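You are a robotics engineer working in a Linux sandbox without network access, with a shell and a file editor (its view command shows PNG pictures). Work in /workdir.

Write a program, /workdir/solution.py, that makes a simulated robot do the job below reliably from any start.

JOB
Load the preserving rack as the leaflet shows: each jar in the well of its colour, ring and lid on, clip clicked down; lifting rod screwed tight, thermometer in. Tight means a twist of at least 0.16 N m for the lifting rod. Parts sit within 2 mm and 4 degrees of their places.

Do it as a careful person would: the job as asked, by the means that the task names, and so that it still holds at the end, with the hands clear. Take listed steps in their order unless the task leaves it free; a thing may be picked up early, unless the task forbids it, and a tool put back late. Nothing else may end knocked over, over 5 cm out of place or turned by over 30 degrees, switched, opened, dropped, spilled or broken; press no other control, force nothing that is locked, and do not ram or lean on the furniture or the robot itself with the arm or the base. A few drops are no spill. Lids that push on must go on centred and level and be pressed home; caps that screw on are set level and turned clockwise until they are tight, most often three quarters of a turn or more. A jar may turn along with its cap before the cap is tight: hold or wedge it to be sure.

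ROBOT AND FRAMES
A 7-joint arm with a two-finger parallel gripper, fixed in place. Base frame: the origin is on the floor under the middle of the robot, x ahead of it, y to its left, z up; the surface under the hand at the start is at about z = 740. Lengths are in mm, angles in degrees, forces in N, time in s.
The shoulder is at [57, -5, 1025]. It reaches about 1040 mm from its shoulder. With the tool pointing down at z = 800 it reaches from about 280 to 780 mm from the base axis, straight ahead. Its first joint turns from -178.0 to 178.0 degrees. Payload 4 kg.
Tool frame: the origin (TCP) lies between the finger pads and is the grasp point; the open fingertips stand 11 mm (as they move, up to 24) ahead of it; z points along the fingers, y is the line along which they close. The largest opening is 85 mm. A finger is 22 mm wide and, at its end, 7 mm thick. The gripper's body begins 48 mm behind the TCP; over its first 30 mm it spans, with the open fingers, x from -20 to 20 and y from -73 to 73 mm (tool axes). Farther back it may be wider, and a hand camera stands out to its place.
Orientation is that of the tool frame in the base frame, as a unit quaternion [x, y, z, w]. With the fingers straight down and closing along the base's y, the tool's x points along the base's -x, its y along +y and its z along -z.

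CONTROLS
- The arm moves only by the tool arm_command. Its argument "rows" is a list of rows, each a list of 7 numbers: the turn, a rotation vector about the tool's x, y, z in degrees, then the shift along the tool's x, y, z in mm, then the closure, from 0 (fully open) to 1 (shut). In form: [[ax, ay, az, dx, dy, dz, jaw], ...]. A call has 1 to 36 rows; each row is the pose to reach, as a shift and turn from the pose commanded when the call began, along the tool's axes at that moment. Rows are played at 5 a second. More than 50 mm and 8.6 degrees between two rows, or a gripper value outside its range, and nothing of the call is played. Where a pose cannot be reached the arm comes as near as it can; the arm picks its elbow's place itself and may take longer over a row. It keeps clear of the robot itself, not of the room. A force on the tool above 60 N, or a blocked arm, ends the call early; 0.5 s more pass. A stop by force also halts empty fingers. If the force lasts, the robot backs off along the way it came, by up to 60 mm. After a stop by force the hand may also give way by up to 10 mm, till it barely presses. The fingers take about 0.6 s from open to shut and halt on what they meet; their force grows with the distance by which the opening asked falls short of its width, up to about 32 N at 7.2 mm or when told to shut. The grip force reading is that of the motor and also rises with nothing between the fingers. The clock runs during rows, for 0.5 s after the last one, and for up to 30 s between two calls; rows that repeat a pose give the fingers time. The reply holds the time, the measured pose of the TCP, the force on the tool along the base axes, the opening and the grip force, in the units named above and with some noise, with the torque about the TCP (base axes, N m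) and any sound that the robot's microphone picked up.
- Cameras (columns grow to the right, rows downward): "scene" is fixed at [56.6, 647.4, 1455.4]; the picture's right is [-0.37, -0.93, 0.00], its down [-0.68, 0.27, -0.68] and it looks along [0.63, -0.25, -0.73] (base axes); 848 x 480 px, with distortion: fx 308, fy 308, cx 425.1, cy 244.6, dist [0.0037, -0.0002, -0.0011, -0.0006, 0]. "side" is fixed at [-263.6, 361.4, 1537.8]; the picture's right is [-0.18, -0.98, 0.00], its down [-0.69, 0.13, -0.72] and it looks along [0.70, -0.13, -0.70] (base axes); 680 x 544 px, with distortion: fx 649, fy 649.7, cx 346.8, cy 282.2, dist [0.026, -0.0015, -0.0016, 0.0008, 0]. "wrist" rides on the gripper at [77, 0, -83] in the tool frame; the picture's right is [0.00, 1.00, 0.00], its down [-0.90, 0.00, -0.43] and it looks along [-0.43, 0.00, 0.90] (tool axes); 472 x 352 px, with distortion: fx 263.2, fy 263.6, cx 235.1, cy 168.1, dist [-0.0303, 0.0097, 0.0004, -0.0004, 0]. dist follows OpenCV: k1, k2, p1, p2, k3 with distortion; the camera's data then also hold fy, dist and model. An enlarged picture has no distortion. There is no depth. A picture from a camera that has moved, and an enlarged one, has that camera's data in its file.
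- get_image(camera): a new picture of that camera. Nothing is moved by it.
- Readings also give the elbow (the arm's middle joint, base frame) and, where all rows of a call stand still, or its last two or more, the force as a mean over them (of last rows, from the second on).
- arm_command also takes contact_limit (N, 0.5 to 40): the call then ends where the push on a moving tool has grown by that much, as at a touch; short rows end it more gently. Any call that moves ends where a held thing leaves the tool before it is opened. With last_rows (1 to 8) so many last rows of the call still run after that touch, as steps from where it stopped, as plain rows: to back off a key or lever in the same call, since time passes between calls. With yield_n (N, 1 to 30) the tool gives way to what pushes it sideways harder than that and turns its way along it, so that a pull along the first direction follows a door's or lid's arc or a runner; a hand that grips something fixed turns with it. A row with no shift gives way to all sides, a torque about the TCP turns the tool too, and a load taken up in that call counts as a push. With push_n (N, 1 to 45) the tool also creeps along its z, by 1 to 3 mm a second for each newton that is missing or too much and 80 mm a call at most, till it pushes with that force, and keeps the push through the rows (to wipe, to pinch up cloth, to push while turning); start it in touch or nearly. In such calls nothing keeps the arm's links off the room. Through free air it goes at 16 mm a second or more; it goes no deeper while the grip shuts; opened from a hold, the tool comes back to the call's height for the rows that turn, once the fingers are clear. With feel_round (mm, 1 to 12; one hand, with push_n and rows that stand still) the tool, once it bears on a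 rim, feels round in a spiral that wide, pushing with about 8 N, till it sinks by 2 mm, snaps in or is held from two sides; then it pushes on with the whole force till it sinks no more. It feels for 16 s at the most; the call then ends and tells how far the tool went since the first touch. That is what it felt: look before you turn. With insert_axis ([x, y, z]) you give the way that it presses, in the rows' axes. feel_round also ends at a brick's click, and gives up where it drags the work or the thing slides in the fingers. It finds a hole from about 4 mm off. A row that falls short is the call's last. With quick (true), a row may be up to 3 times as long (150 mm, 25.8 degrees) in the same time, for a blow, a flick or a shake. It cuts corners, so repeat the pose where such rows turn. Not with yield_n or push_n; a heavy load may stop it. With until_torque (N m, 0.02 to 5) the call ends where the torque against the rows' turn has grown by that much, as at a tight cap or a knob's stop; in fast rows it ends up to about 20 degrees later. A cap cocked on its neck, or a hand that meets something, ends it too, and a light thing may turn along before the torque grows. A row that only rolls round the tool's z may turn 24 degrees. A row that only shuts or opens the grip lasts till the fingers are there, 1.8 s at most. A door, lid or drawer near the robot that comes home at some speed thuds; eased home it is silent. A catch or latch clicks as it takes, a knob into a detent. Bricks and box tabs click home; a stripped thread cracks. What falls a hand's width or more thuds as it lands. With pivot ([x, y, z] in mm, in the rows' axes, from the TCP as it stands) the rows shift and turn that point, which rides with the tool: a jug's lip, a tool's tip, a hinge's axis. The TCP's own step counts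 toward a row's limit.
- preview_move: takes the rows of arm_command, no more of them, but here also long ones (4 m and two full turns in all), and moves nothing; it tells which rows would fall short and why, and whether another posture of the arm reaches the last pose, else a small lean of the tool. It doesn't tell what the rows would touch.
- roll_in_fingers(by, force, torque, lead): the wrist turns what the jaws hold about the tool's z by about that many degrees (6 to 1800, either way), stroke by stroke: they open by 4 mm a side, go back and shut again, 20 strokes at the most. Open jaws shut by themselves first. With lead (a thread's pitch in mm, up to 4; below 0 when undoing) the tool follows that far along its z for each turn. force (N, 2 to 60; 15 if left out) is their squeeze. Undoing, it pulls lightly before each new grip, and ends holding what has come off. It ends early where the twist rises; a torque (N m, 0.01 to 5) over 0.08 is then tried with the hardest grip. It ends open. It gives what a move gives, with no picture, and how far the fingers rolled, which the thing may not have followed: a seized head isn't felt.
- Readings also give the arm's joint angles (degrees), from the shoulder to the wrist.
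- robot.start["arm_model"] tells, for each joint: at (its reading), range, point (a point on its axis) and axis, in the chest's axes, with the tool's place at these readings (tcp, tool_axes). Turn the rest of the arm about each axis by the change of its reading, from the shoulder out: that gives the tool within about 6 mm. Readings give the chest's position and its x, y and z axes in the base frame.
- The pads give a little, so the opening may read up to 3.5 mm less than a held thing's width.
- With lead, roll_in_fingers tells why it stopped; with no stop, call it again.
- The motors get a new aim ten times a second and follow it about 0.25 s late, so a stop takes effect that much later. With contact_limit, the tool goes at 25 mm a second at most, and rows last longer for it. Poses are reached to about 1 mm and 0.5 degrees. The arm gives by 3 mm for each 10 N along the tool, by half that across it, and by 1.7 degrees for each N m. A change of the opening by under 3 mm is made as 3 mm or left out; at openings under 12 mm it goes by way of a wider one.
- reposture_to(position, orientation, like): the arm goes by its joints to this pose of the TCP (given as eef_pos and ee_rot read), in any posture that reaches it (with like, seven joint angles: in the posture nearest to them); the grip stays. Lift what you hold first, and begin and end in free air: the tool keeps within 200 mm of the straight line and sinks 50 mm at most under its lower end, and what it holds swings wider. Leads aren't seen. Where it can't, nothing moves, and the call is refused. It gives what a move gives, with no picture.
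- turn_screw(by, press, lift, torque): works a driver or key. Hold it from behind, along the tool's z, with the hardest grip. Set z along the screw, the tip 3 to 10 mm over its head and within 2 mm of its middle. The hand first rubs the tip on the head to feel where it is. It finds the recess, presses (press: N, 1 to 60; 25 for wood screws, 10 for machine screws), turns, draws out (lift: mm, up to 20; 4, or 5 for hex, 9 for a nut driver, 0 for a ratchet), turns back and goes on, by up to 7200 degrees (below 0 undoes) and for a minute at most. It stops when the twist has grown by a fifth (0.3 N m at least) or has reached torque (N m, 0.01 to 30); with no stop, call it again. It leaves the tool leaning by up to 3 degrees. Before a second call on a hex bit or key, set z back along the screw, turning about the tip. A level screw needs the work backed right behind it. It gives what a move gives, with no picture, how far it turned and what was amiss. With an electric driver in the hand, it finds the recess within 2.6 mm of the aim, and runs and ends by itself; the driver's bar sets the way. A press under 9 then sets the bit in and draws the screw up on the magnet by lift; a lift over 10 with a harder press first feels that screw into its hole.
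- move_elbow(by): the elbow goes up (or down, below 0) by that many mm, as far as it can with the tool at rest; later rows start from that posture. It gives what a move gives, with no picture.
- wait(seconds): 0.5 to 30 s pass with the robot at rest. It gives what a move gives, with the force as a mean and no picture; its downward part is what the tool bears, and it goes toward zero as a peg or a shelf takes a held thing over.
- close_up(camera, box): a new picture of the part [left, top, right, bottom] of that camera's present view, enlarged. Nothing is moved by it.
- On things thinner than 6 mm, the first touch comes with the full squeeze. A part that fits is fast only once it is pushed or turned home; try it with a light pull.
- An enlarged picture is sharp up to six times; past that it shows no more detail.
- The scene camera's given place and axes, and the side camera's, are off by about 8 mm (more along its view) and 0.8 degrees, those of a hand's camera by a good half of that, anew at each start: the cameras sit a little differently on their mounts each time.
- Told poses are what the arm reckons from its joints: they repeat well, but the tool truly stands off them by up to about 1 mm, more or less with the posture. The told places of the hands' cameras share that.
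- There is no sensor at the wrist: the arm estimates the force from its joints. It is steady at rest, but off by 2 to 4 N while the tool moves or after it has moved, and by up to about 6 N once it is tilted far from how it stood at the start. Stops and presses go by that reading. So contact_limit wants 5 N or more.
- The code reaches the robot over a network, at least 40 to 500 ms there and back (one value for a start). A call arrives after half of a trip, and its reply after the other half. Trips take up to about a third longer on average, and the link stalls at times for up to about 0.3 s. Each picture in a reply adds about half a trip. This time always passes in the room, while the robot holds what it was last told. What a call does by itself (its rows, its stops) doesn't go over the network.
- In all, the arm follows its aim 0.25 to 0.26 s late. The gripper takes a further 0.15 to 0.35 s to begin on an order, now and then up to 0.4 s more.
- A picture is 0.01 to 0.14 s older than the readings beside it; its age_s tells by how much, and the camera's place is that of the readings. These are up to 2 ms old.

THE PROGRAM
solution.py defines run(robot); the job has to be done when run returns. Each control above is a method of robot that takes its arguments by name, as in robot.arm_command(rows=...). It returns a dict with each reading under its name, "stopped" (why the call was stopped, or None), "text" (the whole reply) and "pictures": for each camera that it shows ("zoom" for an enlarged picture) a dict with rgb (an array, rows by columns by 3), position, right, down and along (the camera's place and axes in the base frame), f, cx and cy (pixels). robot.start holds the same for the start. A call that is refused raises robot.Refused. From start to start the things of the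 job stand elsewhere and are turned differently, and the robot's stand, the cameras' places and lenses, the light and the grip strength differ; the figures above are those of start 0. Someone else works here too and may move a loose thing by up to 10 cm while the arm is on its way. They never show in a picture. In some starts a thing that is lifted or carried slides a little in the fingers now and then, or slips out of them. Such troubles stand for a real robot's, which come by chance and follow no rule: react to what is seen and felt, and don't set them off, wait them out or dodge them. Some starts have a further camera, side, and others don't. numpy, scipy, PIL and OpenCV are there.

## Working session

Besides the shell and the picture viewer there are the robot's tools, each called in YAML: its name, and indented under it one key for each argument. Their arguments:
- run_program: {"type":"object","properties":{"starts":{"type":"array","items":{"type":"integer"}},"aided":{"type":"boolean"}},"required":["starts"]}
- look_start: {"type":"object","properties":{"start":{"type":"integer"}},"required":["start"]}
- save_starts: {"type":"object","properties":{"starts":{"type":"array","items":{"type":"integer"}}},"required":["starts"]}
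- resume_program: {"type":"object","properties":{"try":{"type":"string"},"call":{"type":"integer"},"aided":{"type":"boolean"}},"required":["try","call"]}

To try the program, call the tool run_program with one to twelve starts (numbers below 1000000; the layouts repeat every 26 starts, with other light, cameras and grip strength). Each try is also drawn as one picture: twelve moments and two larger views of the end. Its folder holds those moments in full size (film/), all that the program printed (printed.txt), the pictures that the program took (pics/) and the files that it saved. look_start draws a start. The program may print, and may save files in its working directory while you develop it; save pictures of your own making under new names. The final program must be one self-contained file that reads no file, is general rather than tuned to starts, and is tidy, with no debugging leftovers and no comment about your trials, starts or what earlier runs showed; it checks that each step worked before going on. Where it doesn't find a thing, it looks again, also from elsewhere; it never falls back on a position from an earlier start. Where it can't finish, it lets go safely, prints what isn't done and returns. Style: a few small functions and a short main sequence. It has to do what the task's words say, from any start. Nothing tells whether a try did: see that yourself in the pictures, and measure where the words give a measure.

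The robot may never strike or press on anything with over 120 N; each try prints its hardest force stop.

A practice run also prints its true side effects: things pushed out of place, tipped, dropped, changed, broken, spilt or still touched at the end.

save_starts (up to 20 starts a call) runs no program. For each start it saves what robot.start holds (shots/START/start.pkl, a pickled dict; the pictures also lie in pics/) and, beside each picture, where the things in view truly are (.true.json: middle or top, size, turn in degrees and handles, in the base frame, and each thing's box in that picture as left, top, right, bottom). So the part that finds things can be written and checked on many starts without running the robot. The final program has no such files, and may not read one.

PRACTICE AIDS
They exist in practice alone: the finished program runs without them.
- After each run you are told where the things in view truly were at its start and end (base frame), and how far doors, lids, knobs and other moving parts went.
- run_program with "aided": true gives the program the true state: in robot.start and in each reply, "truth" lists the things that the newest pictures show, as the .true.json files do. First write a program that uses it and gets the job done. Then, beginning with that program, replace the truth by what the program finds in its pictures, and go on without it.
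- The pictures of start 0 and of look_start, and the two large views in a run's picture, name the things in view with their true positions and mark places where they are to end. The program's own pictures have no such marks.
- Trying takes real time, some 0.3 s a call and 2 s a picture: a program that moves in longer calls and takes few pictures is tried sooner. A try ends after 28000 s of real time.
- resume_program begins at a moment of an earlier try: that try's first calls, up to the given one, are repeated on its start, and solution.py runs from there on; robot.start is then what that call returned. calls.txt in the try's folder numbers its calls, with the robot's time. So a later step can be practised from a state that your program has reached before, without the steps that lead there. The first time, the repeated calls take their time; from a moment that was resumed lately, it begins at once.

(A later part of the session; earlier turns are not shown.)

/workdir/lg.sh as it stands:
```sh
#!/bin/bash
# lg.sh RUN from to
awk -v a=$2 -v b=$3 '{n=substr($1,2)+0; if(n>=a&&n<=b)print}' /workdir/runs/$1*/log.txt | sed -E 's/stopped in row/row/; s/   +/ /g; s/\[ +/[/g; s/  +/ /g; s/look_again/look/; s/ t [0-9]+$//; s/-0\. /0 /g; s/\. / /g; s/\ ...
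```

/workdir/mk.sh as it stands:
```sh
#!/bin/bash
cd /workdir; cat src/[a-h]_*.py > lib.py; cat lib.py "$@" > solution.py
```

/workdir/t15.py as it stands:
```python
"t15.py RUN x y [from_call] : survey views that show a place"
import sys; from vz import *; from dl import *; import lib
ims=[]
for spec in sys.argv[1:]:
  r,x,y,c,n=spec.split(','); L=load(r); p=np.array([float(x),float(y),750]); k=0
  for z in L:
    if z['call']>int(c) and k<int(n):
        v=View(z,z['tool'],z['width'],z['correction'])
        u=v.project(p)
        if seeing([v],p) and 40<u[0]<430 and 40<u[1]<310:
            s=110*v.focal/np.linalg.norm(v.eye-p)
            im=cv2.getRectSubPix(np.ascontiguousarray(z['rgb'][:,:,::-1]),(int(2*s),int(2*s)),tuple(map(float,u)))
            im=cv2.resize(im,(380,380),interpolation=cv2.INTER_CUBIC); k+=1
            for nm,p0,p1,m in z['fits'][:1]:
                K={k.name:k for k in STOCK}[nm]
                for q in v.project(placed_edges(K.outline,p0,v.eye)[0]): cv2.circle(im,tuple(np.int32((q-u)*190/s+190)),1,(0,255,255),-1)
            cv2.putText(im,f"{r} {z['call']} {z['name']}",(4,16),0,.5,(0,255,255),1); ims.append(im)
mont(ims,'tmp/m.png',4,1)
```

run_program:
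  starts: [37,38,39,40,41,42,43,44,45,46,47,48]
  aided: true

```text
start 37: the program ran to its end; ended at 3043 s after 3072 calls; force stops 0; side effects: none; picture: runs/034_start37/film.png
truly, at the start (base frame, mm): preserving rack middle [434.0, 280.0, 766.0], turned -45.0 degrees; green baby food jar middle [236.0, 308.0, 772.0], turned -51.0 degrees; rubber sealing ring middle [281.0, 568.0, 756.0], turned 41.0 degrees; glass jar lid middle [545.0, 40.0, 746.0], turned -101.0 degrees; orange baby food jar middle [200.0, 397.0, 772.0], turned 3.0 degrees; rubber sealing ring middle [343.0, 496.0, 756.0], turned 41.0 degrees; glass jar lid middle [705.0, -111.0, 746.0], turned 114.0 degrees; yellow baby food jar middle [109.0, 527.0, 772.0], turned -11.0 degrees; rubber sealing ring middle [346.0, 624.0, 756.0], turned 41.0 degrees; glass jar lid middle [522.0, 154.0, 746.0], turned -128.0 degrees; purple baby food jar middle [301.0, 359.0, 772.0], turned -45.0 degrees; rubber sealing ring middle [408.0, 552.0, 756.0], turned 41.0 degrees; glass jar lid middle [780.0, -25.0, 746.0], turned -177.0 degrees; preserving thermometer middle [900.0, 299.0, 752.0], turned 60.0 degrees; spring clip middle [639.0, 12.0, 748.0], turned -153.0 degrees; spring clip middle [667.0, 275.0, 748.0], turned 71.0 degrees
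truly, at the end (base frame, mm): preserving rack middle [435.0, 280.0, 766.0], turned -45.0 degrees; green baby food jar middle [367.0, 281.0, 779.0], turned -80.0 degrees; rubber sealing ring middle [438.0, 351.0, 804.0], turned 135.0 degrees; glass jar lid middle [433.0, 215.0, 811.0], turned -27.0 degrees; orange baby food jar middle [434.0, 215.0, 779.0], turned -58.0 degrees; rubber sealing ring middle [363.0, 277.0, 804.0], turned -43.0 degrees; glass jar lid middle [434.0, 348.0, 811.0], turned 159.0 degrees; yellow baby food jar middle [501.0, 281.0, 779.0], turned -11.0 degrees; rubber sealing ring middle [505.0, 286.0, 804.0], turned 135.0 degrees; glass jar lid middle [367.0, 281.0, 811.0], turned -81.0 degrees; purple baby food jar middle [434.0, 347.0, 779.0], turned -110.0 degrees; rubber sealing ring middle [430.0, 210.0, 804.0], turned -46.0 degrees; glass jar lid middle [501.0, 282.0, 811.0], turned -146.0 degrees; preserving thermometer middle [900.0, 299.0, 752.0], turned 60.0 degrees; spring clip middle [434.0, 215.0, 810.0], turned 134.0 degrees; spring clip middle [367.0, 281.0, 810.0], turned 134.0 degrees
[122] seat_jar: the purple jar did not arrive
[226] seat_jar: the purple jar did not arrive
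[645] seat_clip: the clip did not arrive
[844] seat_clip: the clip did not come up
[975] seat_rod: the lifting rod is not where it should be
[1063] seat_rod: the lifting rod did not come up
[1156] seat_rod: the lifting rod did not arrive
[1425] seat_rod: no lifting rod was found
[1697] seat_rod: no lifting rod was found
[1975] seat_rod: no lifting rod was found
[2250] seat_rod: no lifting rod was found
[2525] seat_rod: no lifting rod was found
[2797] seat_rod: no lifting rod was found
[3072] seat_rod: no lifting rod was found
[3072] TROUBLE gave up

start 38: the program ran to its end; ended at 2054 s after 1663 calls; force stops 0; side effects: none; picture: runs/034_start38/film.png
truly, at the start (base frame, mm): preserving rack middle [436.0, 192.0, 766.0], turned 46.0 degrees; green baby food jar middle [233.0, 345.0, 772.0], turned -55.0 degrees; rubber sealing ring middle [335.0, 482.0, 756.0], turned 44.0 degrees; glass jar lid middle [557.0, -21.0, 746.0], turned -18.0 degrees; orange baby food jar middle [511.0, 360.0, 772.0], turned 97.0 degrees; rubber sealing ring middle [401.0, 414.0, 756.0], turned 44.0 degrees; glass jar lid middle [625.0, -80.0, 746.0], turned -125.0 degrees; yellow baby food jar middle [190.0, 493.0, 772.0], turned -152.0 degrees; rubber sealing ring middle [396.0, 542.0, 756.0], turned 44.0 degrees; glass jar lid middle [632.0, 224.0, 746.0], turned 147.0 degrees; purple baby food jar middle [598.0, 317.0, 772.0], turned 40.0 degrees; rubber sealing ring middle [463.0, 474.0, 756.0], turned 44.0 degrees; glass jar lid middle [738.0, 27.0, 746.0], turned 137.0 degrees; preserving thermometer middle [907.0, 186.0, 752.0], turned 54.0 degrees; spring clip middle [603.0, 36.0, 748.0], turned -63.0 degrees; spring clip middle [530.0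, 73.0, 748.0], turned 24.0 degrees
truly, at the end (base frame, mm): preserving rack middle [436.0, 192.0, 766.0], turned 46.0 degrees; green baby food jar middle [437.0, 125.0, 779.0], turned -115.0 degrees; rubber sealing ring middle [365.0, 194.0, 804.0], turned -134.0 degrees; glass jar lid middle [502.0, 192.0, 811.0], turned -17.0 degrees; orange baby food jar middle [502.0, 192.0, 779.0], turned 69.0 degrees; rubber sealing ring middle [505.0, 188.0, 804.0], turned 46.0 degrees; glass jar lid middle [435.0, 257.0, 811.0], turned -106.0 degrees; yellow baby food jar middle [435.0, 257.0, 779.0], turned 142.0 degrees; rubber sealing ring middle [431.0, 261.0, 804.0], turned -134.0 degrees; glass jar lid middle [436.0, 125.0, 811.0], turned 135.0 degrees; purple baby food jar middle [369.0, 190.0, 779.0], turned 41.0 degrees; rubber sealing ring middle [440.0, 120.0, 804.0], turned 46.0 degrees; glass jar lid middle [369.0, 190.0, 811.0], turned 168.0 degrees; preserving thermometer middle [373.0, 253.0, 803.0], turned -33.0 degrees; spring clip middle [369.0, 190.0, 810.0], turned -134.0 degrees; spring clip middle [437.0, 125.0, 810.0], turned 46.0 degrees
[354] seat_ring: the ring does not sit right
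[461] seat_lid: the lid did not arrive
[616] seat_lid: the lid did not come up
[769] seat_clip: the clip did not come up
[891] seat_clip: the clip did not arrive
[1001] seat_rod: the lifting rod did not arrive
[1105] seat_rod: the lifting rod did not arrive
[1264] seat_rod: the lifting rod did not arrive
[1433] seat_rod: the lifting rod did not arrive
[1542] seat_thermometer: no thermometer can be taken

start 39: the program ran to its end; ended at 1377 s after 931 calls; force stops 0; side effects: none; picture: runs/034_start39/film.png
truly, at the start (base frame, mm): preserving rack middle [548.0, 104.0, 766.0], turned 2.0 degrees; green baby food jar middle [378.0, 276.0, 772.0], turned 68.0 degrees; rubber sealing ring middle [543.0, 433.0, 756.0], turned 9.0 degrees; glass jar lid middle [379.0, 37.0, 746.0], turned -135.0 degrees; orange baby food jar middle [317.0, 361.0, 772.0], turned -97.0 degrees; rubber sealing ring middle [557.0, 339.0, 756.0], turned 9.0 degrees; glass jar lid middle [560.0, -71.0, 746.0], turned 134.0 degrees; yellow baby food jar middle [436.0, 499.0, 772.0], turned -168.0 degrees; rubber sealing ring middle [628.0, 446.0, 756.0], turned 9.0 degrees; glass jar lid middle [394.0, -138.0, 746.0], turned -2.0 degrees; purple baby food jar middle [334.0, 122.0, 772.0], turned -176.0 degrees; rubber sealing ring middle [642.0, 352.0, 756.0], turned 9.0 degrees; glass jar lid middle [398.0, -283.0, 746.0], turned -5.0 degrees; preserving thermometer middle [684.0, -71.0, 752.0], turned 96.0 degrees; spring clip middle [480.0, -254.0, 748.0], turned 174.0 degrees; spring clip middle [564.0, -150.0, 748.0], turned 6.0 degrees
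truly, at the end (base frame, mm): preserving rack middle [547.0, 104.0, 766.0], turned 2.0 degrees; green baby food jar middle [501.0, 56.0, 779.0], turned 55.0 degrees; rubber sealing ring middle [498.0, 155.0, 804.0], turned -177.0 degrees; glass jar lid middle [595.0, 59.0, 811.0], turned -133.0 degrees; orange baby food jar middle [595.0, 59.0, 779.0], turned -155.0 degrees; rubber sealing ring middle [595.0, 54.0, 804.0], turned 2.0 degrees; glass jar lid middle [592.0, 152.0, 811.0], turned 166.0 degrees; yellow baby food jar middle [592.0, 152.0, 779.0], turned 121.0 degrees; rubber sealing ring middle [592.0, 157.0, 804.0], turned -178.0 degrees; glass jar lid middle [501.0, 55.0, 811.0], turned 30.0 degrees; purple baby food jar middle [498.0, 149.0, 779.0], turned -174.0 degrees; rubber sealing ring middle [502.0, 50.0, 804.0], turned 2.0 degrees; glass jar lid middle [498.0, 149.0, 811.0], turned 57.0 degrees; preserving thermometer middle [545.0, 191.0, 803.0], turned 13.0 degrees; spring clip middle [592.0, 152.0, 810.0], turned -178.0 degrees; spring clip middle [595.0, 59.0, 810.0], turned 2.0 degrees
[170] seat_jar: the yellow jar is not where it should be
[330] seat_clip: the clip did not arrive
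[819] seat_thermometer: the thermometer did not arrive

start 40: the program ran to its end; ended at 2007 s after 1382 calls; force stops 0; side effects: none; picture: runs/034_start40/film.png
truly, at the start (base frame, mm): preserving rack middle [495.0, 354.0, 766.0], turned -45.0 degrees; green baby food jar middle [323.0, 291.0, 772.0], turned 6.0 degrees; rubber sealing ring middle [327.0, 577.0, 756.0], turned 47.0 degrees; glass jar lid middle [501.0, 136.0, 746.0], turned -15.0 degrees; orange baby food jar middle [332.0, 408.0, 772.0], turned -120.0 degrees; rubber sealing ring middle [396.0, 512.0, 756.0], turned 47.0 degrees; glass jar lid middle [546.0, 50.0, 746.0], turned -56.0 degrees; yellow baby food jar middle [214.0, 658.0, 772.0], turned -18.0 degrees; rubber sealing ring middle [386.0, 640.0, 756.0], turned 47.0 degrees; glass jar lid middle [405.0, 212.0, 746.0], turned -30.0 degrees; purple baby food jar middle [253.0, 509.0, 772.0], turned -131.0 degrees; rubber sealing ring middle [455.0, 575.0, 756.0], turned 47.0 degrees; glass jar lid middle [687.0, 106.0, 746.0], turned 77.0 degrees; preserving thermometer middle [889.0, 308.0, 755.0], turned -70.0 degrees; spring clip middle [745.0, 45.0, 748.0], turned 46.0 degrees; spring clip middle [741.0, 393.0, 748.0], turned 135.0 degrees
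truly, at the end (base frame, mm): preserving rack middle [495.0, 354.0, 766.0], turned -45.0 degrees; green baby food jar middle [428.0, 353.0, 779.0], turned 11.0 degrees; rubber sealing ring middle [499.0, 424.0, 804.0], turned 135.0 degrees; glass jar lid middle [427.0, 353.0, 811.0], turned 2.0 degrees; orange baby food jar middle [495.0, 288.0, 779.0], turned -166.0 degrees; rubber sealing ring middle [491.0, 284.0, 804.0], turned -45.0 degrees; glass jar lid middle [495.0, 420.0, 811.0], turned -23.0 degrees; yellow baby food jar middle [562.0, 354.0, 779.0], turned -12.0 degrees; rubber sealing ring middle [566.0, 357.0, 804.0], turned 135.0 degrees; glass jar lid middle [495.0, 288.0, 811.0], turned -15.0 degrees; purple baby food jar middle [496.0, 420.0, 779.0], turned -161.0 degrees; rubber sealing ring middle [424.0, 349.0, 804.0], turned -45.0 degrees; glass jar lid middle [561.0, 355.0, 811.0], turned 103.0 degrees; preserving thermometer middle [558.0, 415.0, 803.0], turned 11.0 degrees; spring clip middle [428.0, 353.0, 810.0], turned 135.0 degrees; spring clip middle [496.0, 420.0, 810.0], turned -45.0 degrees
[129] seat_jar: the green jar did not arrive
[227] seat_jar: the green jar did not arrive
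[341] seat_jar: the yellow jar did not come up
[482] seat_clip: the clip did not come up
[563] seat_clip: the clip did not arrive
[779] seat_lid: the lid did not come up
[932] seat_clip: the clip did not arrive
[1051] seat_clip: the clip did not arrive
[1129] seat_clip: the clip did not come up

start 41: the program ran to its end; ended at 1929 s after 1267 calls; force stops 0; side effects: none; picture: runs/034_start41/film.png
truly, at the start (base frame, mm): preserving rack middle [339.0, 291.0, 766.0], turned -40.0 degrees; green baby food jar middle [74.0, 500.0, 772.0], turned -126.0 degrees; rubber sealing ring middle [239.0, 628.0, 756.0], turned 51.0 degrees; glass jar lid middle [474.0, 47.0, 746.0], turned 94.0 degrees; orange baby food jar middle [452.0, 436.0, 772.0], turned -134.0 degrees; rubber sealing ring middle [313.0, 569.0, 756.0], turned 51.0 degrees; glass jar lid middle [620.0, -20.0, 746.0], turned 56.0 degrees; yellow baby food jar middle [97.0, 596.0, 772.0], turned -30.0 degrees; rubber sealing ring middle [293.0, 695.0, 756.0], turned 51.0 degrees; glass jar lid middle [642.0, 194.0, 746.0], turned -127.0 degrees; purple baby food jar middle [435.0, 534.0, 772.0], turned 27.0 degrees; rubber sealing ring middle [367.0, 636.0, 756.0], turned 51.0 degrees; glass jar lid middle [738.0, 122.0, 746.0], turned 73.0 degrees; preserving thermometer middle [506.0, 175.0, 752.0], turned -174.0 degrees; spring clip middle [657.0, 66.0, 748.0], turned -175.0 degrees; spring clip middle [553.0, 324.0, 748.0], turned 30.0 degrees
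truly, at the end (base frame, mm): preserving rack middle [339.0, 291.0, 766.0], turned -40.0 degrees; green baby food jar middle [273.0, 286.0, 779.0], turned -165.0 degrees; rubber sealing ring middle [337.0, 361.0, 804.0], turned 140.0 degrees; glass jar lid middle [345.0, 225.0, 811.0], turned 129.0 degrees; orange baby food jar middle [345.0, 225.0, 779.0], turned -141.0 degrees; rubber sealing ring middle [342.0, 220.0, 804.0], turned -39.0 degrees; glass jar lid middle [272.0, 285.0, 811.0], turned 106.0 degrees; yellow baby food jar middle [405.0, 298.0, 779.0], turned -40.0 degrees; rubber sealing ring middle [408.0, 302.0, 804.0], turned 140.0 degrees; glass jar lid middle [334.0, 356.0, 811.0], turned -97.0 degrees; purple baby food jar middle [334.0, 357.0, 779.0], turned 30.0 degrees; rubber sealing ring middle [269.0, 281.0, 804.0], turned -39.0 degrees; glass jar lid middle [404.0, 298.0, 811.0], turned 99.0 degrees; preserving thermometer middle [394.0, 360.0, 803.0], turned -104.0 degrees; spring clip middle [273.0, 286.0, 810.0], turned 140.0 degrees; spring clip middle [345.0, 225.0, 810.0], turned -40.0 degrees
[123] seat_jar: the purple jar did not come up
[249] seat_jar: the orange jar did not come up
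[340] seat_jar: the orange jar did not come up
[658] seat_lid: the lid did not arrive
[769] seat_lid: the lid did not arrive
[918] seat_clip: the clip did not arrive
[1043] seat_clip: the clip did not arrive

start 42: the program ran to its end; ended at 3009 s after 3205 calls; force stops 0; side effects: none; picture: runs/034_start42/film.png
truly, at the start (base frame, mm): preserving rack middle [566.0, 283.0, 766.0], turned -45.0 degrees; green baby food jar middle [393.0, 349.0, 772.0], turned 10.0 degrees; rubber sealing ring middle [382.0, 534.0, 756.0], turned 35.0 degrees; glass jar lid middle [551.0, 74.0, 746.0], turned -17.0 degrees; orange baby food jar middle [354.0, 254.0, 772.0], turned 57.0 degrees; rubber sealing ring middle [437.0, 456.0, 756.0], turned 35.0 degrees; glass jar lid middle [652.0, 134.0, 746.0], turned -135.0 degrees; yellow baby food jar middle [251.0, 400.0, 772.0], turned 102.0 degrees; rubber sealing ring middle [453.0, 583.0, 756.0], turned 35.0 degrees; glass jar lid middle [857.0, 22.0, 746.0], turned 43.0 degrees; purple baby food jar middle [415.0, 195.0, 772.0], turned -154.0 degrees; rubber sealing ring middle [507.0, 505.0, 756.0], turned 35.0 degrees; glass jar lid middle [758.0, 45.0, 746.0], turned 177.0 degrees; preserving thermometer middle [903.0, 234.0, 756.0], turned -109.0 degrees; spring clip middle [794.0, 125.0, 748.0], turned -28.0 degrees; spring clip middle [678.0, -24.0, 748.0], turned 16.0 degrees
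truly, at the end (base frame, mm): preserving rack middle [566.0, 283.0, 766.0], turned -45.0 degrees; green baby food jar middle [499.0, 283.0, 779.0], turned -20.0 degrees; rubber sealing ring middle [637.0, 286.0, 804.0], turned 135.0 degrees; glass jar lid middle [566.0, 217.0, 811.0], turned -1.0 degrees; orange baby food jar middle [566.0, 216.0, 779.0], turned 43.0 degrees; rubber sealing ring middle [562.0, 213.0, 804.0], turned -44.0 degrees; glass jar lid middle [500.0, 283.0, 811.0], turned -104.0 degrees; yellow baby food jar middle [633.0, 282.0, 779.0], turned 118.0 degrees; rubber sealing ring middle [569.0, 353.0, 804.0], turned 135.0 degrees; glass jar lid middle [566.0, 349.0, 811.0], turned 72.0 degrees; purple baby food jar middle [566.0, 349.0, 779.0], turned -153.0 degrees; rubber sealing ring middle [496.0, 279.0, 804.0], turned -44.0 degrees; glass jar lid middle [607.0, 308.0, 774.0], turned -137.0 degrees; preserving thermometer middle [903.0, 234.0, 756.0], turned -109.0 degrees; spring clip middle [566.0, 216.0, 810.0], turned -44.0 degrees; spring clip middle [678.0, -24.0, 748.0], turned 16.0 degrees
[136] seat_jar: the orange jar is not where it should be
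[252] seat_jar: the orange jar does not go in
[339] seat_jar: the orange jar did not come up
[655] seat_lid: the lid did not arrive
[931] seat_lid: no lid was found
[1182] seat_lid: no lid was found
[1430] seat_lid: no lid was found
[1687] seat_lid: no lid was found
[1944] seat_lid: no lid was found
[2195] seat_lid: no lid was found
[2446] seat_lid: no lid was found
[2703] seat_lid: no lid was found
[2951] seat_lid: no lid was found
[3205] seat_lid: no lid was found
[3205] TROUBLE gave up

start 43: the program ran to its end; ended at 1750 s after 1199 calls; force stops 0; side effects: none; picture: runs/034_start43/film.png
truly, at the start (base frame, mm): preserving rack middle [519.0, -163.0, 766.0], turned -89.0 degrees; green baby food jar middle [390.0, 107.0, 772.0], turned 86.0 degrees; rubber sealing ring middle [530.0, 107.0, 756.0], turned 1.0 degrees; glass jar lid middle [357.0, -549.0, 746.0], turned 82.0 degrees; orange baby food jar middle [340.0, 22.0, 772.0], turned 69.0 degrees; rubber sealing ring middle [532.0, 12.0, 756.0], turned 1.0 degrees; glass jar lid middle [293.0, -295.0, 746.0], turned 115.0 degrees; yellow baby food jar middle [459.0, 228.0, 772.0], turned 72.0 degrees; rubber sealing ring middle [616.0, 109.0, 756.0], turned 1.0 degrees; glass jar lid middle [469.0, -608.0, 746.0], turned 162.0 degrees; purple baby food jar middle [748.0, 136.0, 772.0], turned 130.0 degrees; rubber sealing ring middle [618.0, 14.0, 756.0], turned 1.0 degrees; glass jar lid middle [612.0, -359.0, 746.0], turned -87.0 degrees; preserving thermometer middle [674.0, -621.0, 752.0], turned -10.0 degrees; spring clip middle [345.0, -79.0, 748.0], turned -53.0 degrees; spring clip middle [559.0, -498.0, 748.0], turned 118.0 degrees
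truly, at the end (base frame, mm): preserving rack middle [518.0, -163.0, 766.0], turned -89.0 degrees; green baby food jar middle [470.0, -116.0, 779.0], turned 26.0 degrees; rubber sealing ring middle [569.0, -115.0, 804.0], turned 91.0 degrees; glass jar lid middle [471.0, -116.0, 811.0], turned 127.0 degrees; orange baby food jar middle [472.0, -211.0, 779.0], turned 30.0 degrees; rubber sealing ring middle [466.0, -212.0, 804.0], turned -85.0 degrees; glass jar lid middle [472.0, -211.0, 811.0], turned 136.0 degrees; yellow baby food jar middle [565.0, -209.0, 779.0], turned 73.0 degrees; rubber sealing ring middle [571.0, -209.0, 804.0], turned 91.0 degrees; glass jar lid middle [565.0, -208.0, 811.0], turned -167.0 degrees; purple baby food jar middle [563.0, -115.0, 779.0], turned 101.0 degrees; rubber sealing ring middle [465.0, -116.0, 804.0], turned -91.0 degrees; glass jar lid middle [564.0, -114.0, 811.0], turned -72.0 degrees; preserving thermometer middle [606.0, -163.0, 803.0], turned 148.0 degrees; spring clip middle [470.0, -116.0, 810.0], turned -89.0 degrees; spring clip middle [565.0, -209.0, 810.0], turned 91.0 degrees
[245] seat_clip: the clip did not come up
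[337] seat_clip: the clip did not arrive
[640] seat_clip: the clip did not come up
[882] seat_rod: the lifting rod did not arrive
[1028] seat_rod: the lifting rod does not go in

start 44: the program ran to its end; ended at 1684 s after 1158 calls; force stops 0; side effects: none; picture: runs/034_start44/film.png
truly, at the start (base frame, mm): preserving rack middle [569.0, 201.0, 766.0], turned -50.0 degrees; green baby food jar middle [270.0, 426.0, 772.0], turned 172.0 degrees; rubber sealing ring middle [424.0, 453.0, 756.0], turned 44.0 degrees; glass jar lid middle [380.0, 155.0, 746.0], turned 22.0 degrees; orange baby food jar middle [196.0, 372.0, 772.0], turned -70.0 degrees; rubber sealing ring middle [490.0, 385.0, 756.0], turned 44.0 degrees; glass jar lid middle [816.0, -48.0, 746.0], turned 160.0 degrees; yellow baby food jar middle [253.0, 280.0, 772.0], turned 132.0 degrees; rubber sealing ring middle [486.0, 513.0, 756.0], turned 44.0 degrees; glass jar lid middle [600.0, -28.0, 746.0], turned -20.0 degrees; purple baby food jar middle [368.0, 295.0, 772.0], turned -140.0 degrees; rubber sealing ring middle [552.0, 445.0, 756.0], turned 44.0 degrees; glass jar lid middle [443.0, 77.0, 746.0], turned 8.0 degrees; preserving thermometer middle [720.0, -115.0, 752.0], turned 5.0 degrees; spring clip middle [731.0, 270.0, 748.0], turned -67.0 degrees; spring clip middle [883.0, 12.0, 748.0], turned -36.0 degrees
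truly, at the end (base frame, mm): preserving rack middle [569.0, 201.0, 766.0], turned -50.0 degrees; green baby food jar middle [503.0, 207.0, 779.0], turned 137.0 degrees; rubber sealing ring middle [579.0, 272.0, 804.0], turned 130.0 degrees; glass jar lid middle [564.0, 135.0, 811.0], turned 3.0 degrees; orange baby food jar middle [564.0, 134.0, 779.0], turned -135.0 degrees; rubber sealing ring middle [560.0, 131.0, 804.0], turned -48.0 degrees; glass jar lid middle [634.0, 196.0, 811.0], turned -175.0 degrees; yellow baby food jar middle [634.0, 196.0, 779.0], turned 142.0 degrees; rubber sealing ring middle [639.0, 200.0, 804.0], turned 130.0 degrees; glass jar lid middle [576.0, 269.0, 811.0], turned 4.0 degrees; purple baby food jar middle [576.0, 268.0, 779.0], turned -161.0 degrees; rubber sealing ring middle [498.0, 203.0, 804.0], turned -49.0 degrees; glass jar lid middle [502.0, 206.0, 811.0], turned 18.0 degrees; preserving thermometer middle [636.0, 259.0, 803.0], turned 149.0 degrees; spring clip middle [634.0, 196.0, 810.0], turned 131.0 degrees; spring clip middle [503.0, 207.0, 810.0], turned 130.0 degrees
[380] seat_lid: the lid did not arrive
[672] seat_rod: the lifting rod did not come up
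[768] seat_rod: the lifting rod did not arrive
[922] seat_rod: the lifting rod does not go in
[1050] seat_thermometer: the thermometer did not arrive

start 45: the program ran to its end; ended at 4979 s after 3599 calls; force stops 0; side effects: none; picture: runs/034_start45/film.png
truly, at the start (base frame, mm): preserving rack middle [460.0, 232.0, 766.0], turned -91.0 degrees; green baby food jar middle [362.0, 705.0, 772.0], turned -72.0 degrees; rubber sealing ring middle [465.0, 522.0, 756.0], turned 0.0 degrees; glass jar lid middle [286.0, 142.0, 746.0], turned -155.0 degrees; orange baby food jar middle [286.0, 396.0, 772.0], turned 87.0 degrees; rubber sealing ring middle [465.0, 427.0, 756.0], turned 0.0 degrees; glass jar lid middle [302.0, 27.0, 746.0], turned -95.0 degrees; yellow baby food jar middle [372.0, 530.0, 772.0], turned -4.0 degrees; rubber sealing ring middle [551.0, 521.0, 756.0], turned 0.0 degrees; glass jar lid middle [518.0, 80.0, 746.0], turned 179.0 degrees; purple baby food jar middle [370.0, 443.0, 772.0], turned 156.0 degrees; rubber sealing ring middle [551.0, 426.0, 756.0], turned 0.0 degrees; glass jar lid middle [483.0, -58.0, 746.0], turned 81.0 degrees; preserving thermometer middle [421.0, -164.0, 752.0], turned -102.0 degrees; spring clip middle [274.0, -157.0, 748.0], turned -69.0 degrees; spring clip middle [281.0, 301.0, 748.0], turned -152.0 degrees
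truly, at the end (base frame, mm): preserving rack middle [460.0, 232.0, 766.0], turned -91.0 degrees; green baby food jar middle [413.0, 280.0, 779.0], turned -103.0 degrees; rubber sealing ring middle [513.0, 278.0, 804.0], turned 90.0 degrees; glass jar lid middle [411.0, 185.0, 811.0], turned -155.0 degrees; orange baby food jar middle [412.0, 185.0, 779.0], turned 57.0 degrees; rubber sealing ring middle [407.0, 184.0, 804.0], turned -90.0 degrees; glass jar lid middle [508.0, 278.0, 811.0], turned -66.0 degrees; yellow baby food jar middle [507.0, 185.0, 779.0], turned -42.0 degrees; rubber sealing ring middle [320.0, 395.0, 753.0], turned 19.0 degrees; glass jar lid middle [320.0, 409.0, 746.0], turned 45.0 degrees; purple baby food jar middle [507.0, 278.0, 779.0], turned 96.0 degrees; rubber sealing ring middle [408.0, 280.0, 804.0], turned -91.0 degrees; glass jar lid middle [413.0, 281.0, 811.0], turned 125.0 degrees; preserving thermometer middle [421.0, -164.0, 752.0], turned -102.0 degrees; spring clip middle [274.0, -157.0, 748.0], turned -69.0 degrees; spring clip middle [412.0, 185.0, 810.0], turned 90.0 degrees
[164] seat_jar: the yellow jar is not where it should be
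[464] seat_lid: the lid did not arrive
[665] seat_lid: the lid did not come up
[988] seat_lid: the lid does not go on
[1305] seat_lid: the lid does not go on
[1596] seat_lid: no lid was found
[1889] seat_lid: no lid was found
[2173] seat_lid: no lid was found
[2463] seat_lid: no lid was found
[2747] seat_lid: no lid was found
[3034] seat_lid: no lid was found
[3315] seat_lid: no lid was found
[3599] seat_lid: no lid was found
[3599] TROUBLE gave up

start 46: the program ran to its end; ended at 1964 s after 1120 calls; force stops 0; side effects: none; picture: runs/034_start46/film.png
truly, at the start (base frame, mm): preserving rack middle [496.0, -214.0, 766.0], turned -90.0 degrees; green baby food jar middle [361.0, -24.0, 772.0], turned 97.0 degrees; rubber sealing ring middle [539.0, 51.0, 756.0], turned 0.0 degrees; glass jar lid middle [554.0, -597.0, 746.0], turned 85.0 degrees; orange baby food jar middle [336.0, -254.0, 772.0], turned -2.0 degrees; rubber sealing ring middle [539.0, -44.0, 756.0], turned 0.0 degrees; glass jar lid middle [360.0, -605.0, 746.0], turned -95.0 degrees; yellow baby food jar middle [509.0, 189.0, 772.0], turned 168.0 degrees; rubber sealing ring middle [625.0, 51.0, 756.0], turned 0.0 degrees; glass jar lid middle [319.0, -125.0, 746.0], turned -145.0 degrees; purple baby food jar middle [409.0, 121.0, 772.0], turned 89.0 degrees; rubber sealing ring middle [625.0, -44.0, 756.0], turned 0.0 degrees; glass jar lid middle [335.0, -366.0, 746.0], turned 78.0 degrees; preserving thermometer middle [522.0, -613.0, 752.0], turned 174.0 degrees; spring clip middle [734.0, -479.0, 748.0], turned 88.0 degrees; spring clip middle [558.0, -490.0, 748.0], turned 9.0 degrees
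truly, at the end (base frame, mm): preserving rack middle [496.0, -214.0, 766.0], turned -90.0 degrees; green baby food jar middle [448.0, -166.0, 779.0], turned 82.0 degrees; rubber sealing ring middle [548.0, -260.0, 804.0], turned 89.0 degrees; glass jar lid middle [541.0, -259.0, 811.0], turned 99.0 degrees; orange baby food jar middle [448.0, -259.0, 779.0], turned 13.0 degrees; rubber sealing ring middle [442.0, -259.0, 804.0], turned -91.0 degrees; glass jar lid middle [542.0, -166.0, 811.0], turned -35.0 degrees; yellow baby food jar middle [542.0, -260.0, 779.0], turned 167.0 degrees; rubber sealing ring middle [548.0, -166.0, 804.0], turned 90.0 degrees; glass jar lid middle [448.0, -258.0, 811.0], turned -144.0 degrees; purple baby food jar middle [542.0, -166.0, 779.0], turned 52.0 degrees; rubber sealing ring middle [443.0, -166.0, 804.0], turned -91.0 degrees; glass jar lid middle [448.0, -165.0, 811.0], turned 123.0 degrees; preserving thermometer middle [584.0, -215.0, 803.0], turned 169.0 degrees; spring clip middle [542.0, -260.0, 810.0], turned -90.0 degrees; spring clip middle [542.0, -166.0, 810.0], turned -91.0 degrees
[126] seat_jar: the purple jar did not come up
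[610] seat_clip: the clip did not come up
[736] seat_clip: the clip did not arrive
[828] seat_clip: the clip did not arrive
[917] seat_clip: the clip did not arrive

start 47: the program ran to its end; ended at 3705 s after 3624 calls; force stops 0; side effects: none; picture: runs/034_start47/film.png
truly, at the start (base frame, mm): preserving rack middle [535.0, 114.0, 766.0], turned -83.0 degrees; green baby food jar middle [337.0, 91.0, 772.0], turned -77.0 degrees; rubber sealing ring middle [554.0, 395.0, 756.0], turned 4.0 degrees; glass jar lid middle [570.0, -179.0, 746.0], turned 174.0 degrees; orange baby food jar middle [434.0, 441.0, 772.0], turned 174.0 degrees; rubber sealing ring middle [561.0, 300.0, 756.0], turned 4.0 degrees; glass jar lid middle [457.0, -168.0, 746.0], turned 5.0 degrees; yellow baby food jar middle [519.0, 517.0, 772.0], turned 87.0 degrees; rubber sealing ring middle [640.0, 401.0, 756.0], turned 4.0 degrees; glass jar lid middle [545.0, -283.0, 746.0], turned -15.0 degrees; purple baby food jar middle [424.0, 331.0, 772.0], turned 130.0 degrees; rubber sealing ring middle [647.0, 306.0, 756.0], turned 4.0 degrees; glass jar lid middle [376.0, -299.0, 746.0], turned -179.0 degrees; preserving thermometer middle [451.0, -68.0, 752.0], turned -104.0 degrees; spring clip middle [328.0, -17.0, 748.0], turned 3.0 degrees; spring clip middle [578.0, -69.0, 748.0], turned 65.0 degrees
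truly, at the end (base frame, mm): preserving rack middle [535.0, 114.0, 766.0], turned -83.0 degrees; green baby food jar middle [482.0, 156.0, 779.0], turned -70.0 degrees; rubber sealing ring middle [477.0, 155.0, 804.0], turned -83.0 degrees; glass jar lid middle [570.0, -179.0, 746.0], turned 174.0 degrees; orange baby food jar middle [493.0, 62.0, 779.0], turned 92.0 degrees; rubber sealing ring middle [488.0, 62.0, 804.0], turned -83.0 degrees; glass jar lid middle [494.0, 62.0, 811.0], turned 41.0 degrees; yellow baby food jar middle [588.0, 74.0, 779.0], turned 79.0 degrees; rubber sealing ring middle [583.0, 168.0, 813.0], turned 99.0 degrees; glass jar lid middle [545.0, -283.0, 746.0], turned -15.0 degrees; purple baby food jar middle [574.0, 167.0, 779.0], turned 91.0 degrees; rubber sealing ring middle [597.0, 158.0, 791.0], turned -87.0 degrees; glass jar lid middle [376.0, -299.0, 746.0], turned -179.0 degrees; preserving thermometer middle [451.0, -68.0, 752.0], turned -104.0 degrees; spring clip middle [328.0, -17.0, 748.0], turned 3.0 degrees; spring clip middle [493.0, 62.0, 810.0], turned 97.0 degrees
[147] seat_jar: the green jar did not arrive
[258] seat_jar: the orange jar did not arrive
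[400] seat_ring: the ring did not arrive
[856] seat_ring: the ring does not sit right
[1164] seat_ring: the ring does not sit right
[1472] seat_ring: the ring does not sit right
[1778] seat_ring: the ring did not arrive
[2086] seat_ring: the ring does not sit right
[2388] seat_ring: the ring did not arrive
[2702] seat_ring: the ring does not sit right
[3008] seat_ring: the ring did not arrive
[3316] seat_ring: the ring does not sit right
[3624] seat_ring: the ring does not sit right
[3624] TROUBLE gave up

start 48: the program ran to its end; ended at 4013 s after 4319 calls; force stops 0; side effects: none; picture: runs/034_start48/film.png
truly, at the start (base frame, mm): preserving rack middle [500.0, -200.0, 766.0], turned -90.0 degrees; green baby food jar middle [381.0, 185.0, 772.0], turned 127.0 degrees; rubber sealing ring middle [534.0, 132.0, 756.0], turned 5.0 degrees; glass jar lid middle [385.0, -372.0, 746.0], turned -76.0 degrees; orange baby food jar middle [321.0, -33.0, 772.0], turned 93.0 degrees; rubber sealing ring middle [542.0, 37.0, 756.0], turned 5.0 degrees; glass jar lid middle [379.0, -554.0, 746.0], turned 17.0 degrees; yellow baby food jar middle [331.0, -152.0, 772.0], turned -147.0 degrees; rubber sealing ring middle [619.0, 139.0, 756.0], turned 5.0 degrees; glass jar lid middle [553.0, -596.0, 746.0], turned -49.0 degrees; purple baby food jar middle [370.0, 54.0, 772.0], turned -111.0 degrees; rubber sealing ring middle [628.0, 45.0, 756.0], turned 5.0 degrees; glass jar lid middle [448.0, -464.0, 746.0], turned 75.0 degrees; preserving thermometer middle [652.0, -135.0, 752.0], turned 179.0 degrees; spring clip middle [519.0, -360.0, 759.0], turned -91.0 degrees; spring clip middle [586.0, -355.0, 748.0], turned -52.0 degrees
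truly, at the end (base frame, mm): preserving rack middle [500.0, -200.0, 766.0], turned -90.0 degrees; green baby food jar middle [454.0, -153.0, 779.0], turned 68.0 degrees; rubber sealing ring middle [552.0, -247.0, 804.0], turned 91.0 degrees; glass jar lid middle [452.0, -246.0, 811.0], turned -46.0 degrees; orange baby food jar middle [453.0, -246.0, 779.0], turned 63.0 degrees; rubber sealing ring middle [447.0, -246.0, 804.0], turned -90.0 degrees; glass jar lid middle [454.0, -153.0, 811.0], turned 47.0 degrees; yellow baby food jar middle [547.0, -247.0, 779.0], turned -87.0 degrees; rubber sealing ring middle [552.0, -153.0, 804.0], turned 91.0 degrees; glass jar lid middle [547.0, -154.0, 811.0], turned -19.0 degrees; purple baby food jar middle [547.0, -153.0, 779.0], turned -136.0 degrees; rubber sealing ring middle [449.0, -152.0, 804.0], turned 89.0 degrees; glass jar lid middle [483.0, -201.0, 770.0], turned 120.0 degrees; preserving thermometer middle [652.0, -135.0, 752.0], turned 179.0 degrees; spring clip middle [453.0, -246.0, 810.0], turned -90.0 degrees; spring clip middle [586.0, -355.0, 748.0], turned -52.0 degrees
[131] seat_jar: the purple jar did not arrive
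[255] seat_jar: the orange jar did not arrive
[474] seat_ring: the ring did not arrive
[582] seat_ring: the ring did not arrive
[771] seat_ring: the ring did not arrive
[1061] seat_ring: the ring is not where it should be
[1420] seat_lid: the lid did not arrive
[1748] seat_lid: the lid is not where it should be
[2032] seat_lid: no lid was found
[2313] seat_lid: no lid was found
[2597] seat_lid: no lid was found
[2890] seat_lid: no lid was found
[3180] seat_lid: no lid was found
[3464] seat_lid: no lid was found
[3751] seat_lid: no lid was found
[4038] seat_lid: no lid was found
[4319] seat_lid: no lid was found
[4319] TROUBLE gave up
```

```bash
cd /workdir; grep -h -c INJECT runs/034*/log.txt | tr '\n' ' '; grep -h real runs/034*/log.txt | tr '\n' ' '; echo; ls runs/034_start37/film | tr '\n' ' '; for s in 37 42 45 47 48; do echo == $s; grep -E "INJECT|!!|found" runs/034_start$s/log.txt | tail -n +1 | cut -c1-190 | awk 'NR>0' | grep -v "^\[[2-4][0-9][0-9][0-9]\]" | tail -12; done
```

```text
3 5 2 5 5 5 4 5 1 5 4 4 [3072] real 3325.669354915619 [1663] real 2547.3687479496 [931] real 1700.9757471084595 [1382] real 2745.424434900284 [1267] real 2548.95764708519 [3205] real 3221.6530237197876 [1199] real 2124.7975554466248 [1158] real 1752.4845542907715 [3599] real 3625.1487419605255 [1120] real 2288.238235473633 [3624] real 3810.448174715042 [4319] real 4019.1206200122833 
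00_0s.png 01_52s.png 02_156s.png 03_279s.png 04_459s.png 05_699s.png 06_1063s.png 07_1311s.png 08_1612s.png 09_1987s.png 10_2714s.png 11_3043s.png == 37
[1592]   found 1 9s  LACK lifting rod
[1607]   found 2 (0, 9, 20, 40, 68) 20s  LACK lifting rod
[1682]   found 2 19s  LACK lifting rod
[1697]   found 3 (0, 9, 20, 40, 68) 22s  LACK lifting rod
[1697] !! seat_rod: no lifting rod was found
[1780]   found 0 19s therm 945,275,761:0.89 LACK lifting rod
[1795]   found 1 (0, 9, 20, 40, 68) 14s  LACK lifting rod
[1870]   found 1 13s  LACK lifting rod
[1885]   found 2 (0, 9, 20, 40, 68) 14s  LACK lifting rod
[1960]   found 2 8s  LACK lifting rod
[1975]   found 3 (0, 9, 20, 40, 68) 15s  LACK lifting rod
[1975] !! seat_rod: no lifting rod was found
== 42
[1588]   found 1 2s  LACK lid
[1603]   found 2 (0, 9, 20, 40, 68) 1s  LACK lid
[1672]   found 2 1s  LACK lid
[1687]   found 3 (0, 9, 20, 40, 68) 1s  LACK lid
[1687] !! seat_lid: no lid was found
[1758]   found 0 94s lifti 811,245,756:0.79 therm 857,252,769:0.73 LACK lid
[1773]   found 1 (0, 9, 20, 40, 68) 4s  LACK lid
[1842]   found 1 1s  LACK lid
[1857]   found 2 (0, 9, 20, 40, 68) 1s  LACK lid
[1929]   found 2 2s  LACK lid
[1944]   found 3 (0, 9, 20, 40, 68) 1s  LACK lid
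[1944] !! seat_lid: no lid was found
== 45
[1581]   found 2 1s  LACK lid
[1596]   found 3 (0, 9, 20, 40, 68) 1s  LACK lid
[1596] !! seat_lid: no lid was found
[1685]   found 0 115s therm 372,-153,763:0.78 LACK lid
[1700]   found 1 (0, 9, 20, 40, 68) 2s  LACK lid
[1778]   found 1 1s  LACK lid
[1793]   found 2 (0, 9, 20, 40, 68) 1s  LACK lid
[1874]   found 2 2s  LACK lid
[1889]   found 3 (0, 9, 20, 40, 68) 2s  LACK lid
[1889] !! seat_lid: no lid was found
[1969]   found 0 52s  LACK lid
[1984]   found 1 (0, 9, 20, 40, 68) 1s  LACK lid
== 47
[1472] !! seat_ring: the ring does not sit right
[1555]   found 0 85s  LACK ring
[1570]   found 1 (0, 9, 20, 40, 68) 8s  LACK ring
[1657]   found 1 6s  LACK ring
[1672]   found 2 (0, 9, 20, 40, 68) 4s  LACK ring
[1753]   found 2 10s  LACK ring
[1768]   found 3 (0, 9, 20, 40, 68) 4s  LACK ring
[1778] !! seat_ring: the ring did not arrive
[1861]   found 0 75s therm 403,-56,761:0.80 LACK ring
[1876]   found 1 (0, 9, 20, 40, 68) 8s ring 585,167,811:0.76 LACK ring
[1957]   found 1 10s  LACK ring
[1972]   found 2 (0, 9, 20, 40, 68) 4s  LACK ring
== 48
[1420] !! seat_lid: the lid did not arrive
[1500]   found 0 73s  LACK lid
[1515]   found 1 (0, 9, 20, 40, 68) 2s  LACK lid
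[1599]   found 1 2s  LACK lid
[1614]   found 2 (0, 9, 20, 40, 68) 5s  LACK lid
[1692]   found 2 1s  LACK lid
[1707]   found 3 (0, 9, 20, 40, 68) 2s lid 550,-150,775:0.43 
[1748] !! seat_lid: the lid is not where it should be
[1825]   found 0 50s  LACK lid
[1840]   found 1 (0, 9, 20, 40, 68) 2s  LACK lid
[1924]   found 1 2s  LACK lid
[1939]   found 2 (0, 9, 20, 40, 68) 2s  LACK lid
```

```bash
cd /workdir; ./mk.sh; grep -h INJECT runs/034_start{37,42,45,47,48}/log.txt | cut -c1-150; python t15.py 034_start37,435,280,1240,4 034_start42,590,295,735,4 034_start45,440,290,1060,4 034_start47,570,150,930,4 034_start48,500,-200,1500,4; ./lg.sh 034_start37 1140 1160
```

```text
[122] INJECT purple jar ['deliver', 'bring'] 2 6 from [344.3 361.3 804.3] yaw -9.7 tilt 0.2
[226] INJECT purple jar ['deliver', 'bring'] 15 17 from [417.9 391.3 793.9] yaw 124.3 tilt 0.1
[1156] INJECT lifting rod ['deliver', 'bring'] 14 14 from [434.8 280.6 910.9] yaw 119.7 tilt 0.4
[222] INJECT orange jar ['lower', 'line'] 1 1 from [566.4 216.6 765. ] yaw -30.0 tilt 0.3
[230] INJECT orange jar ['lower', 'line'] 1 1 from [565.1 215.  776.3] yaw -29.9 tilt 0.7
[239] INJECT orange jar ['lower', 'line'] 1 1 from [566.  217.  776.8] yaw -30.0 tilt 0.5
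[339] INJECT orange jar ['take', 'line'] 2 8 from [322.3 335.7 757.4] yaw 0.0 tilt 0.0
[655] INJECT lid ['deliver', 'bring'] 14 15 from [585.3 332.1 850.6] yaw 27.7 tilt 0.2
[665] INJECT lid ['take', 'line'] 5 7 from [580.9 212.9 789.2] yaw -0.0 tilt 0.2
[147] INJECT green jar ['deliver', 'bring'] 2 6 from [387.  111.4 803.3] yaw 2.3 tilt 0.0
[258] INJECT orange jar ['deliver', 'bring'] 20 20 from [495.4  61.8 791.2] yaw -67.5 tilt 0.0
[400] INJECT ring ['deliver', 'bring'] 10 20 from [586.2 166.4 852.9] yaw -128.9 tilt 0.4
[2388] INJECT ring ['deliver', 'bring'] 2 2 from [576.1 167.1 847.8] yaw 7.3 tilt 0.3
[131] INJECT purple jar ['deliver', 'bring'] 5 10 from [471.6 -26.4 800.6] yaw -14.8 tilt 0.1
[255] INJECT orange jar ['deliver', 'bring'] 1 15 from [321.8 -33.8 833.6] yaw -0.0 tilt 0.0
[474] INJECT ring ['deliver', 'bring'] 17 21 from [ 489.8 -132.3  851.7] yaw -164.7 tilt 0.4
[1420] INJECT lid ['deliver', 'bring'] 13 17 from [ 465.  -198.7  886.9] yaw 25.4 tilt 0.2
[1140] look #259 lifting rod m 0.94 d [0.7 0.8 0 ] [0 0 -0.1] [609 120 755.8] yaw 100.6 tilt 84.5 
[1140] look #259 lifting rod m 0.89 d [-0.2 -0.3 0 ] [0 0 -0.1] [609.3 119.9 755.8] yaw 100.5 tilt 84.5 
[1145] width 31.6
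[1150] arm_ [531.7, 79.2, 879.3] F [1.2, 1.7, 1.3] w 31.6 row 1: TOUCH 
[1150] lower [478 9 877 39 -7 -99] err [-0.1 0.3 2.7] [0.1 0.2 0.1]
[1152] regauge #260 lifting rod m 0.69 d [0 -0.1 0 ] [0.4 0.4 -0.3] [531.6 88.3 876.9] yaw 89.8 tilt 0.8 
[1156] INJECT lifting rod ['deliver', 'bring'] 14 14 from [434.8 280.6 910.9] yaw 119.7 tilt 0.4
[1156] !! seat_rod: the lifting rod did not arrive
[1158] repo [425.3, 262.8, 1030.5] F [-0.5, -0.6, 0.0] w 0.0 [34.5, 20.2, -1.5, 84.5, 0.6, 75.1, -0.6]
```

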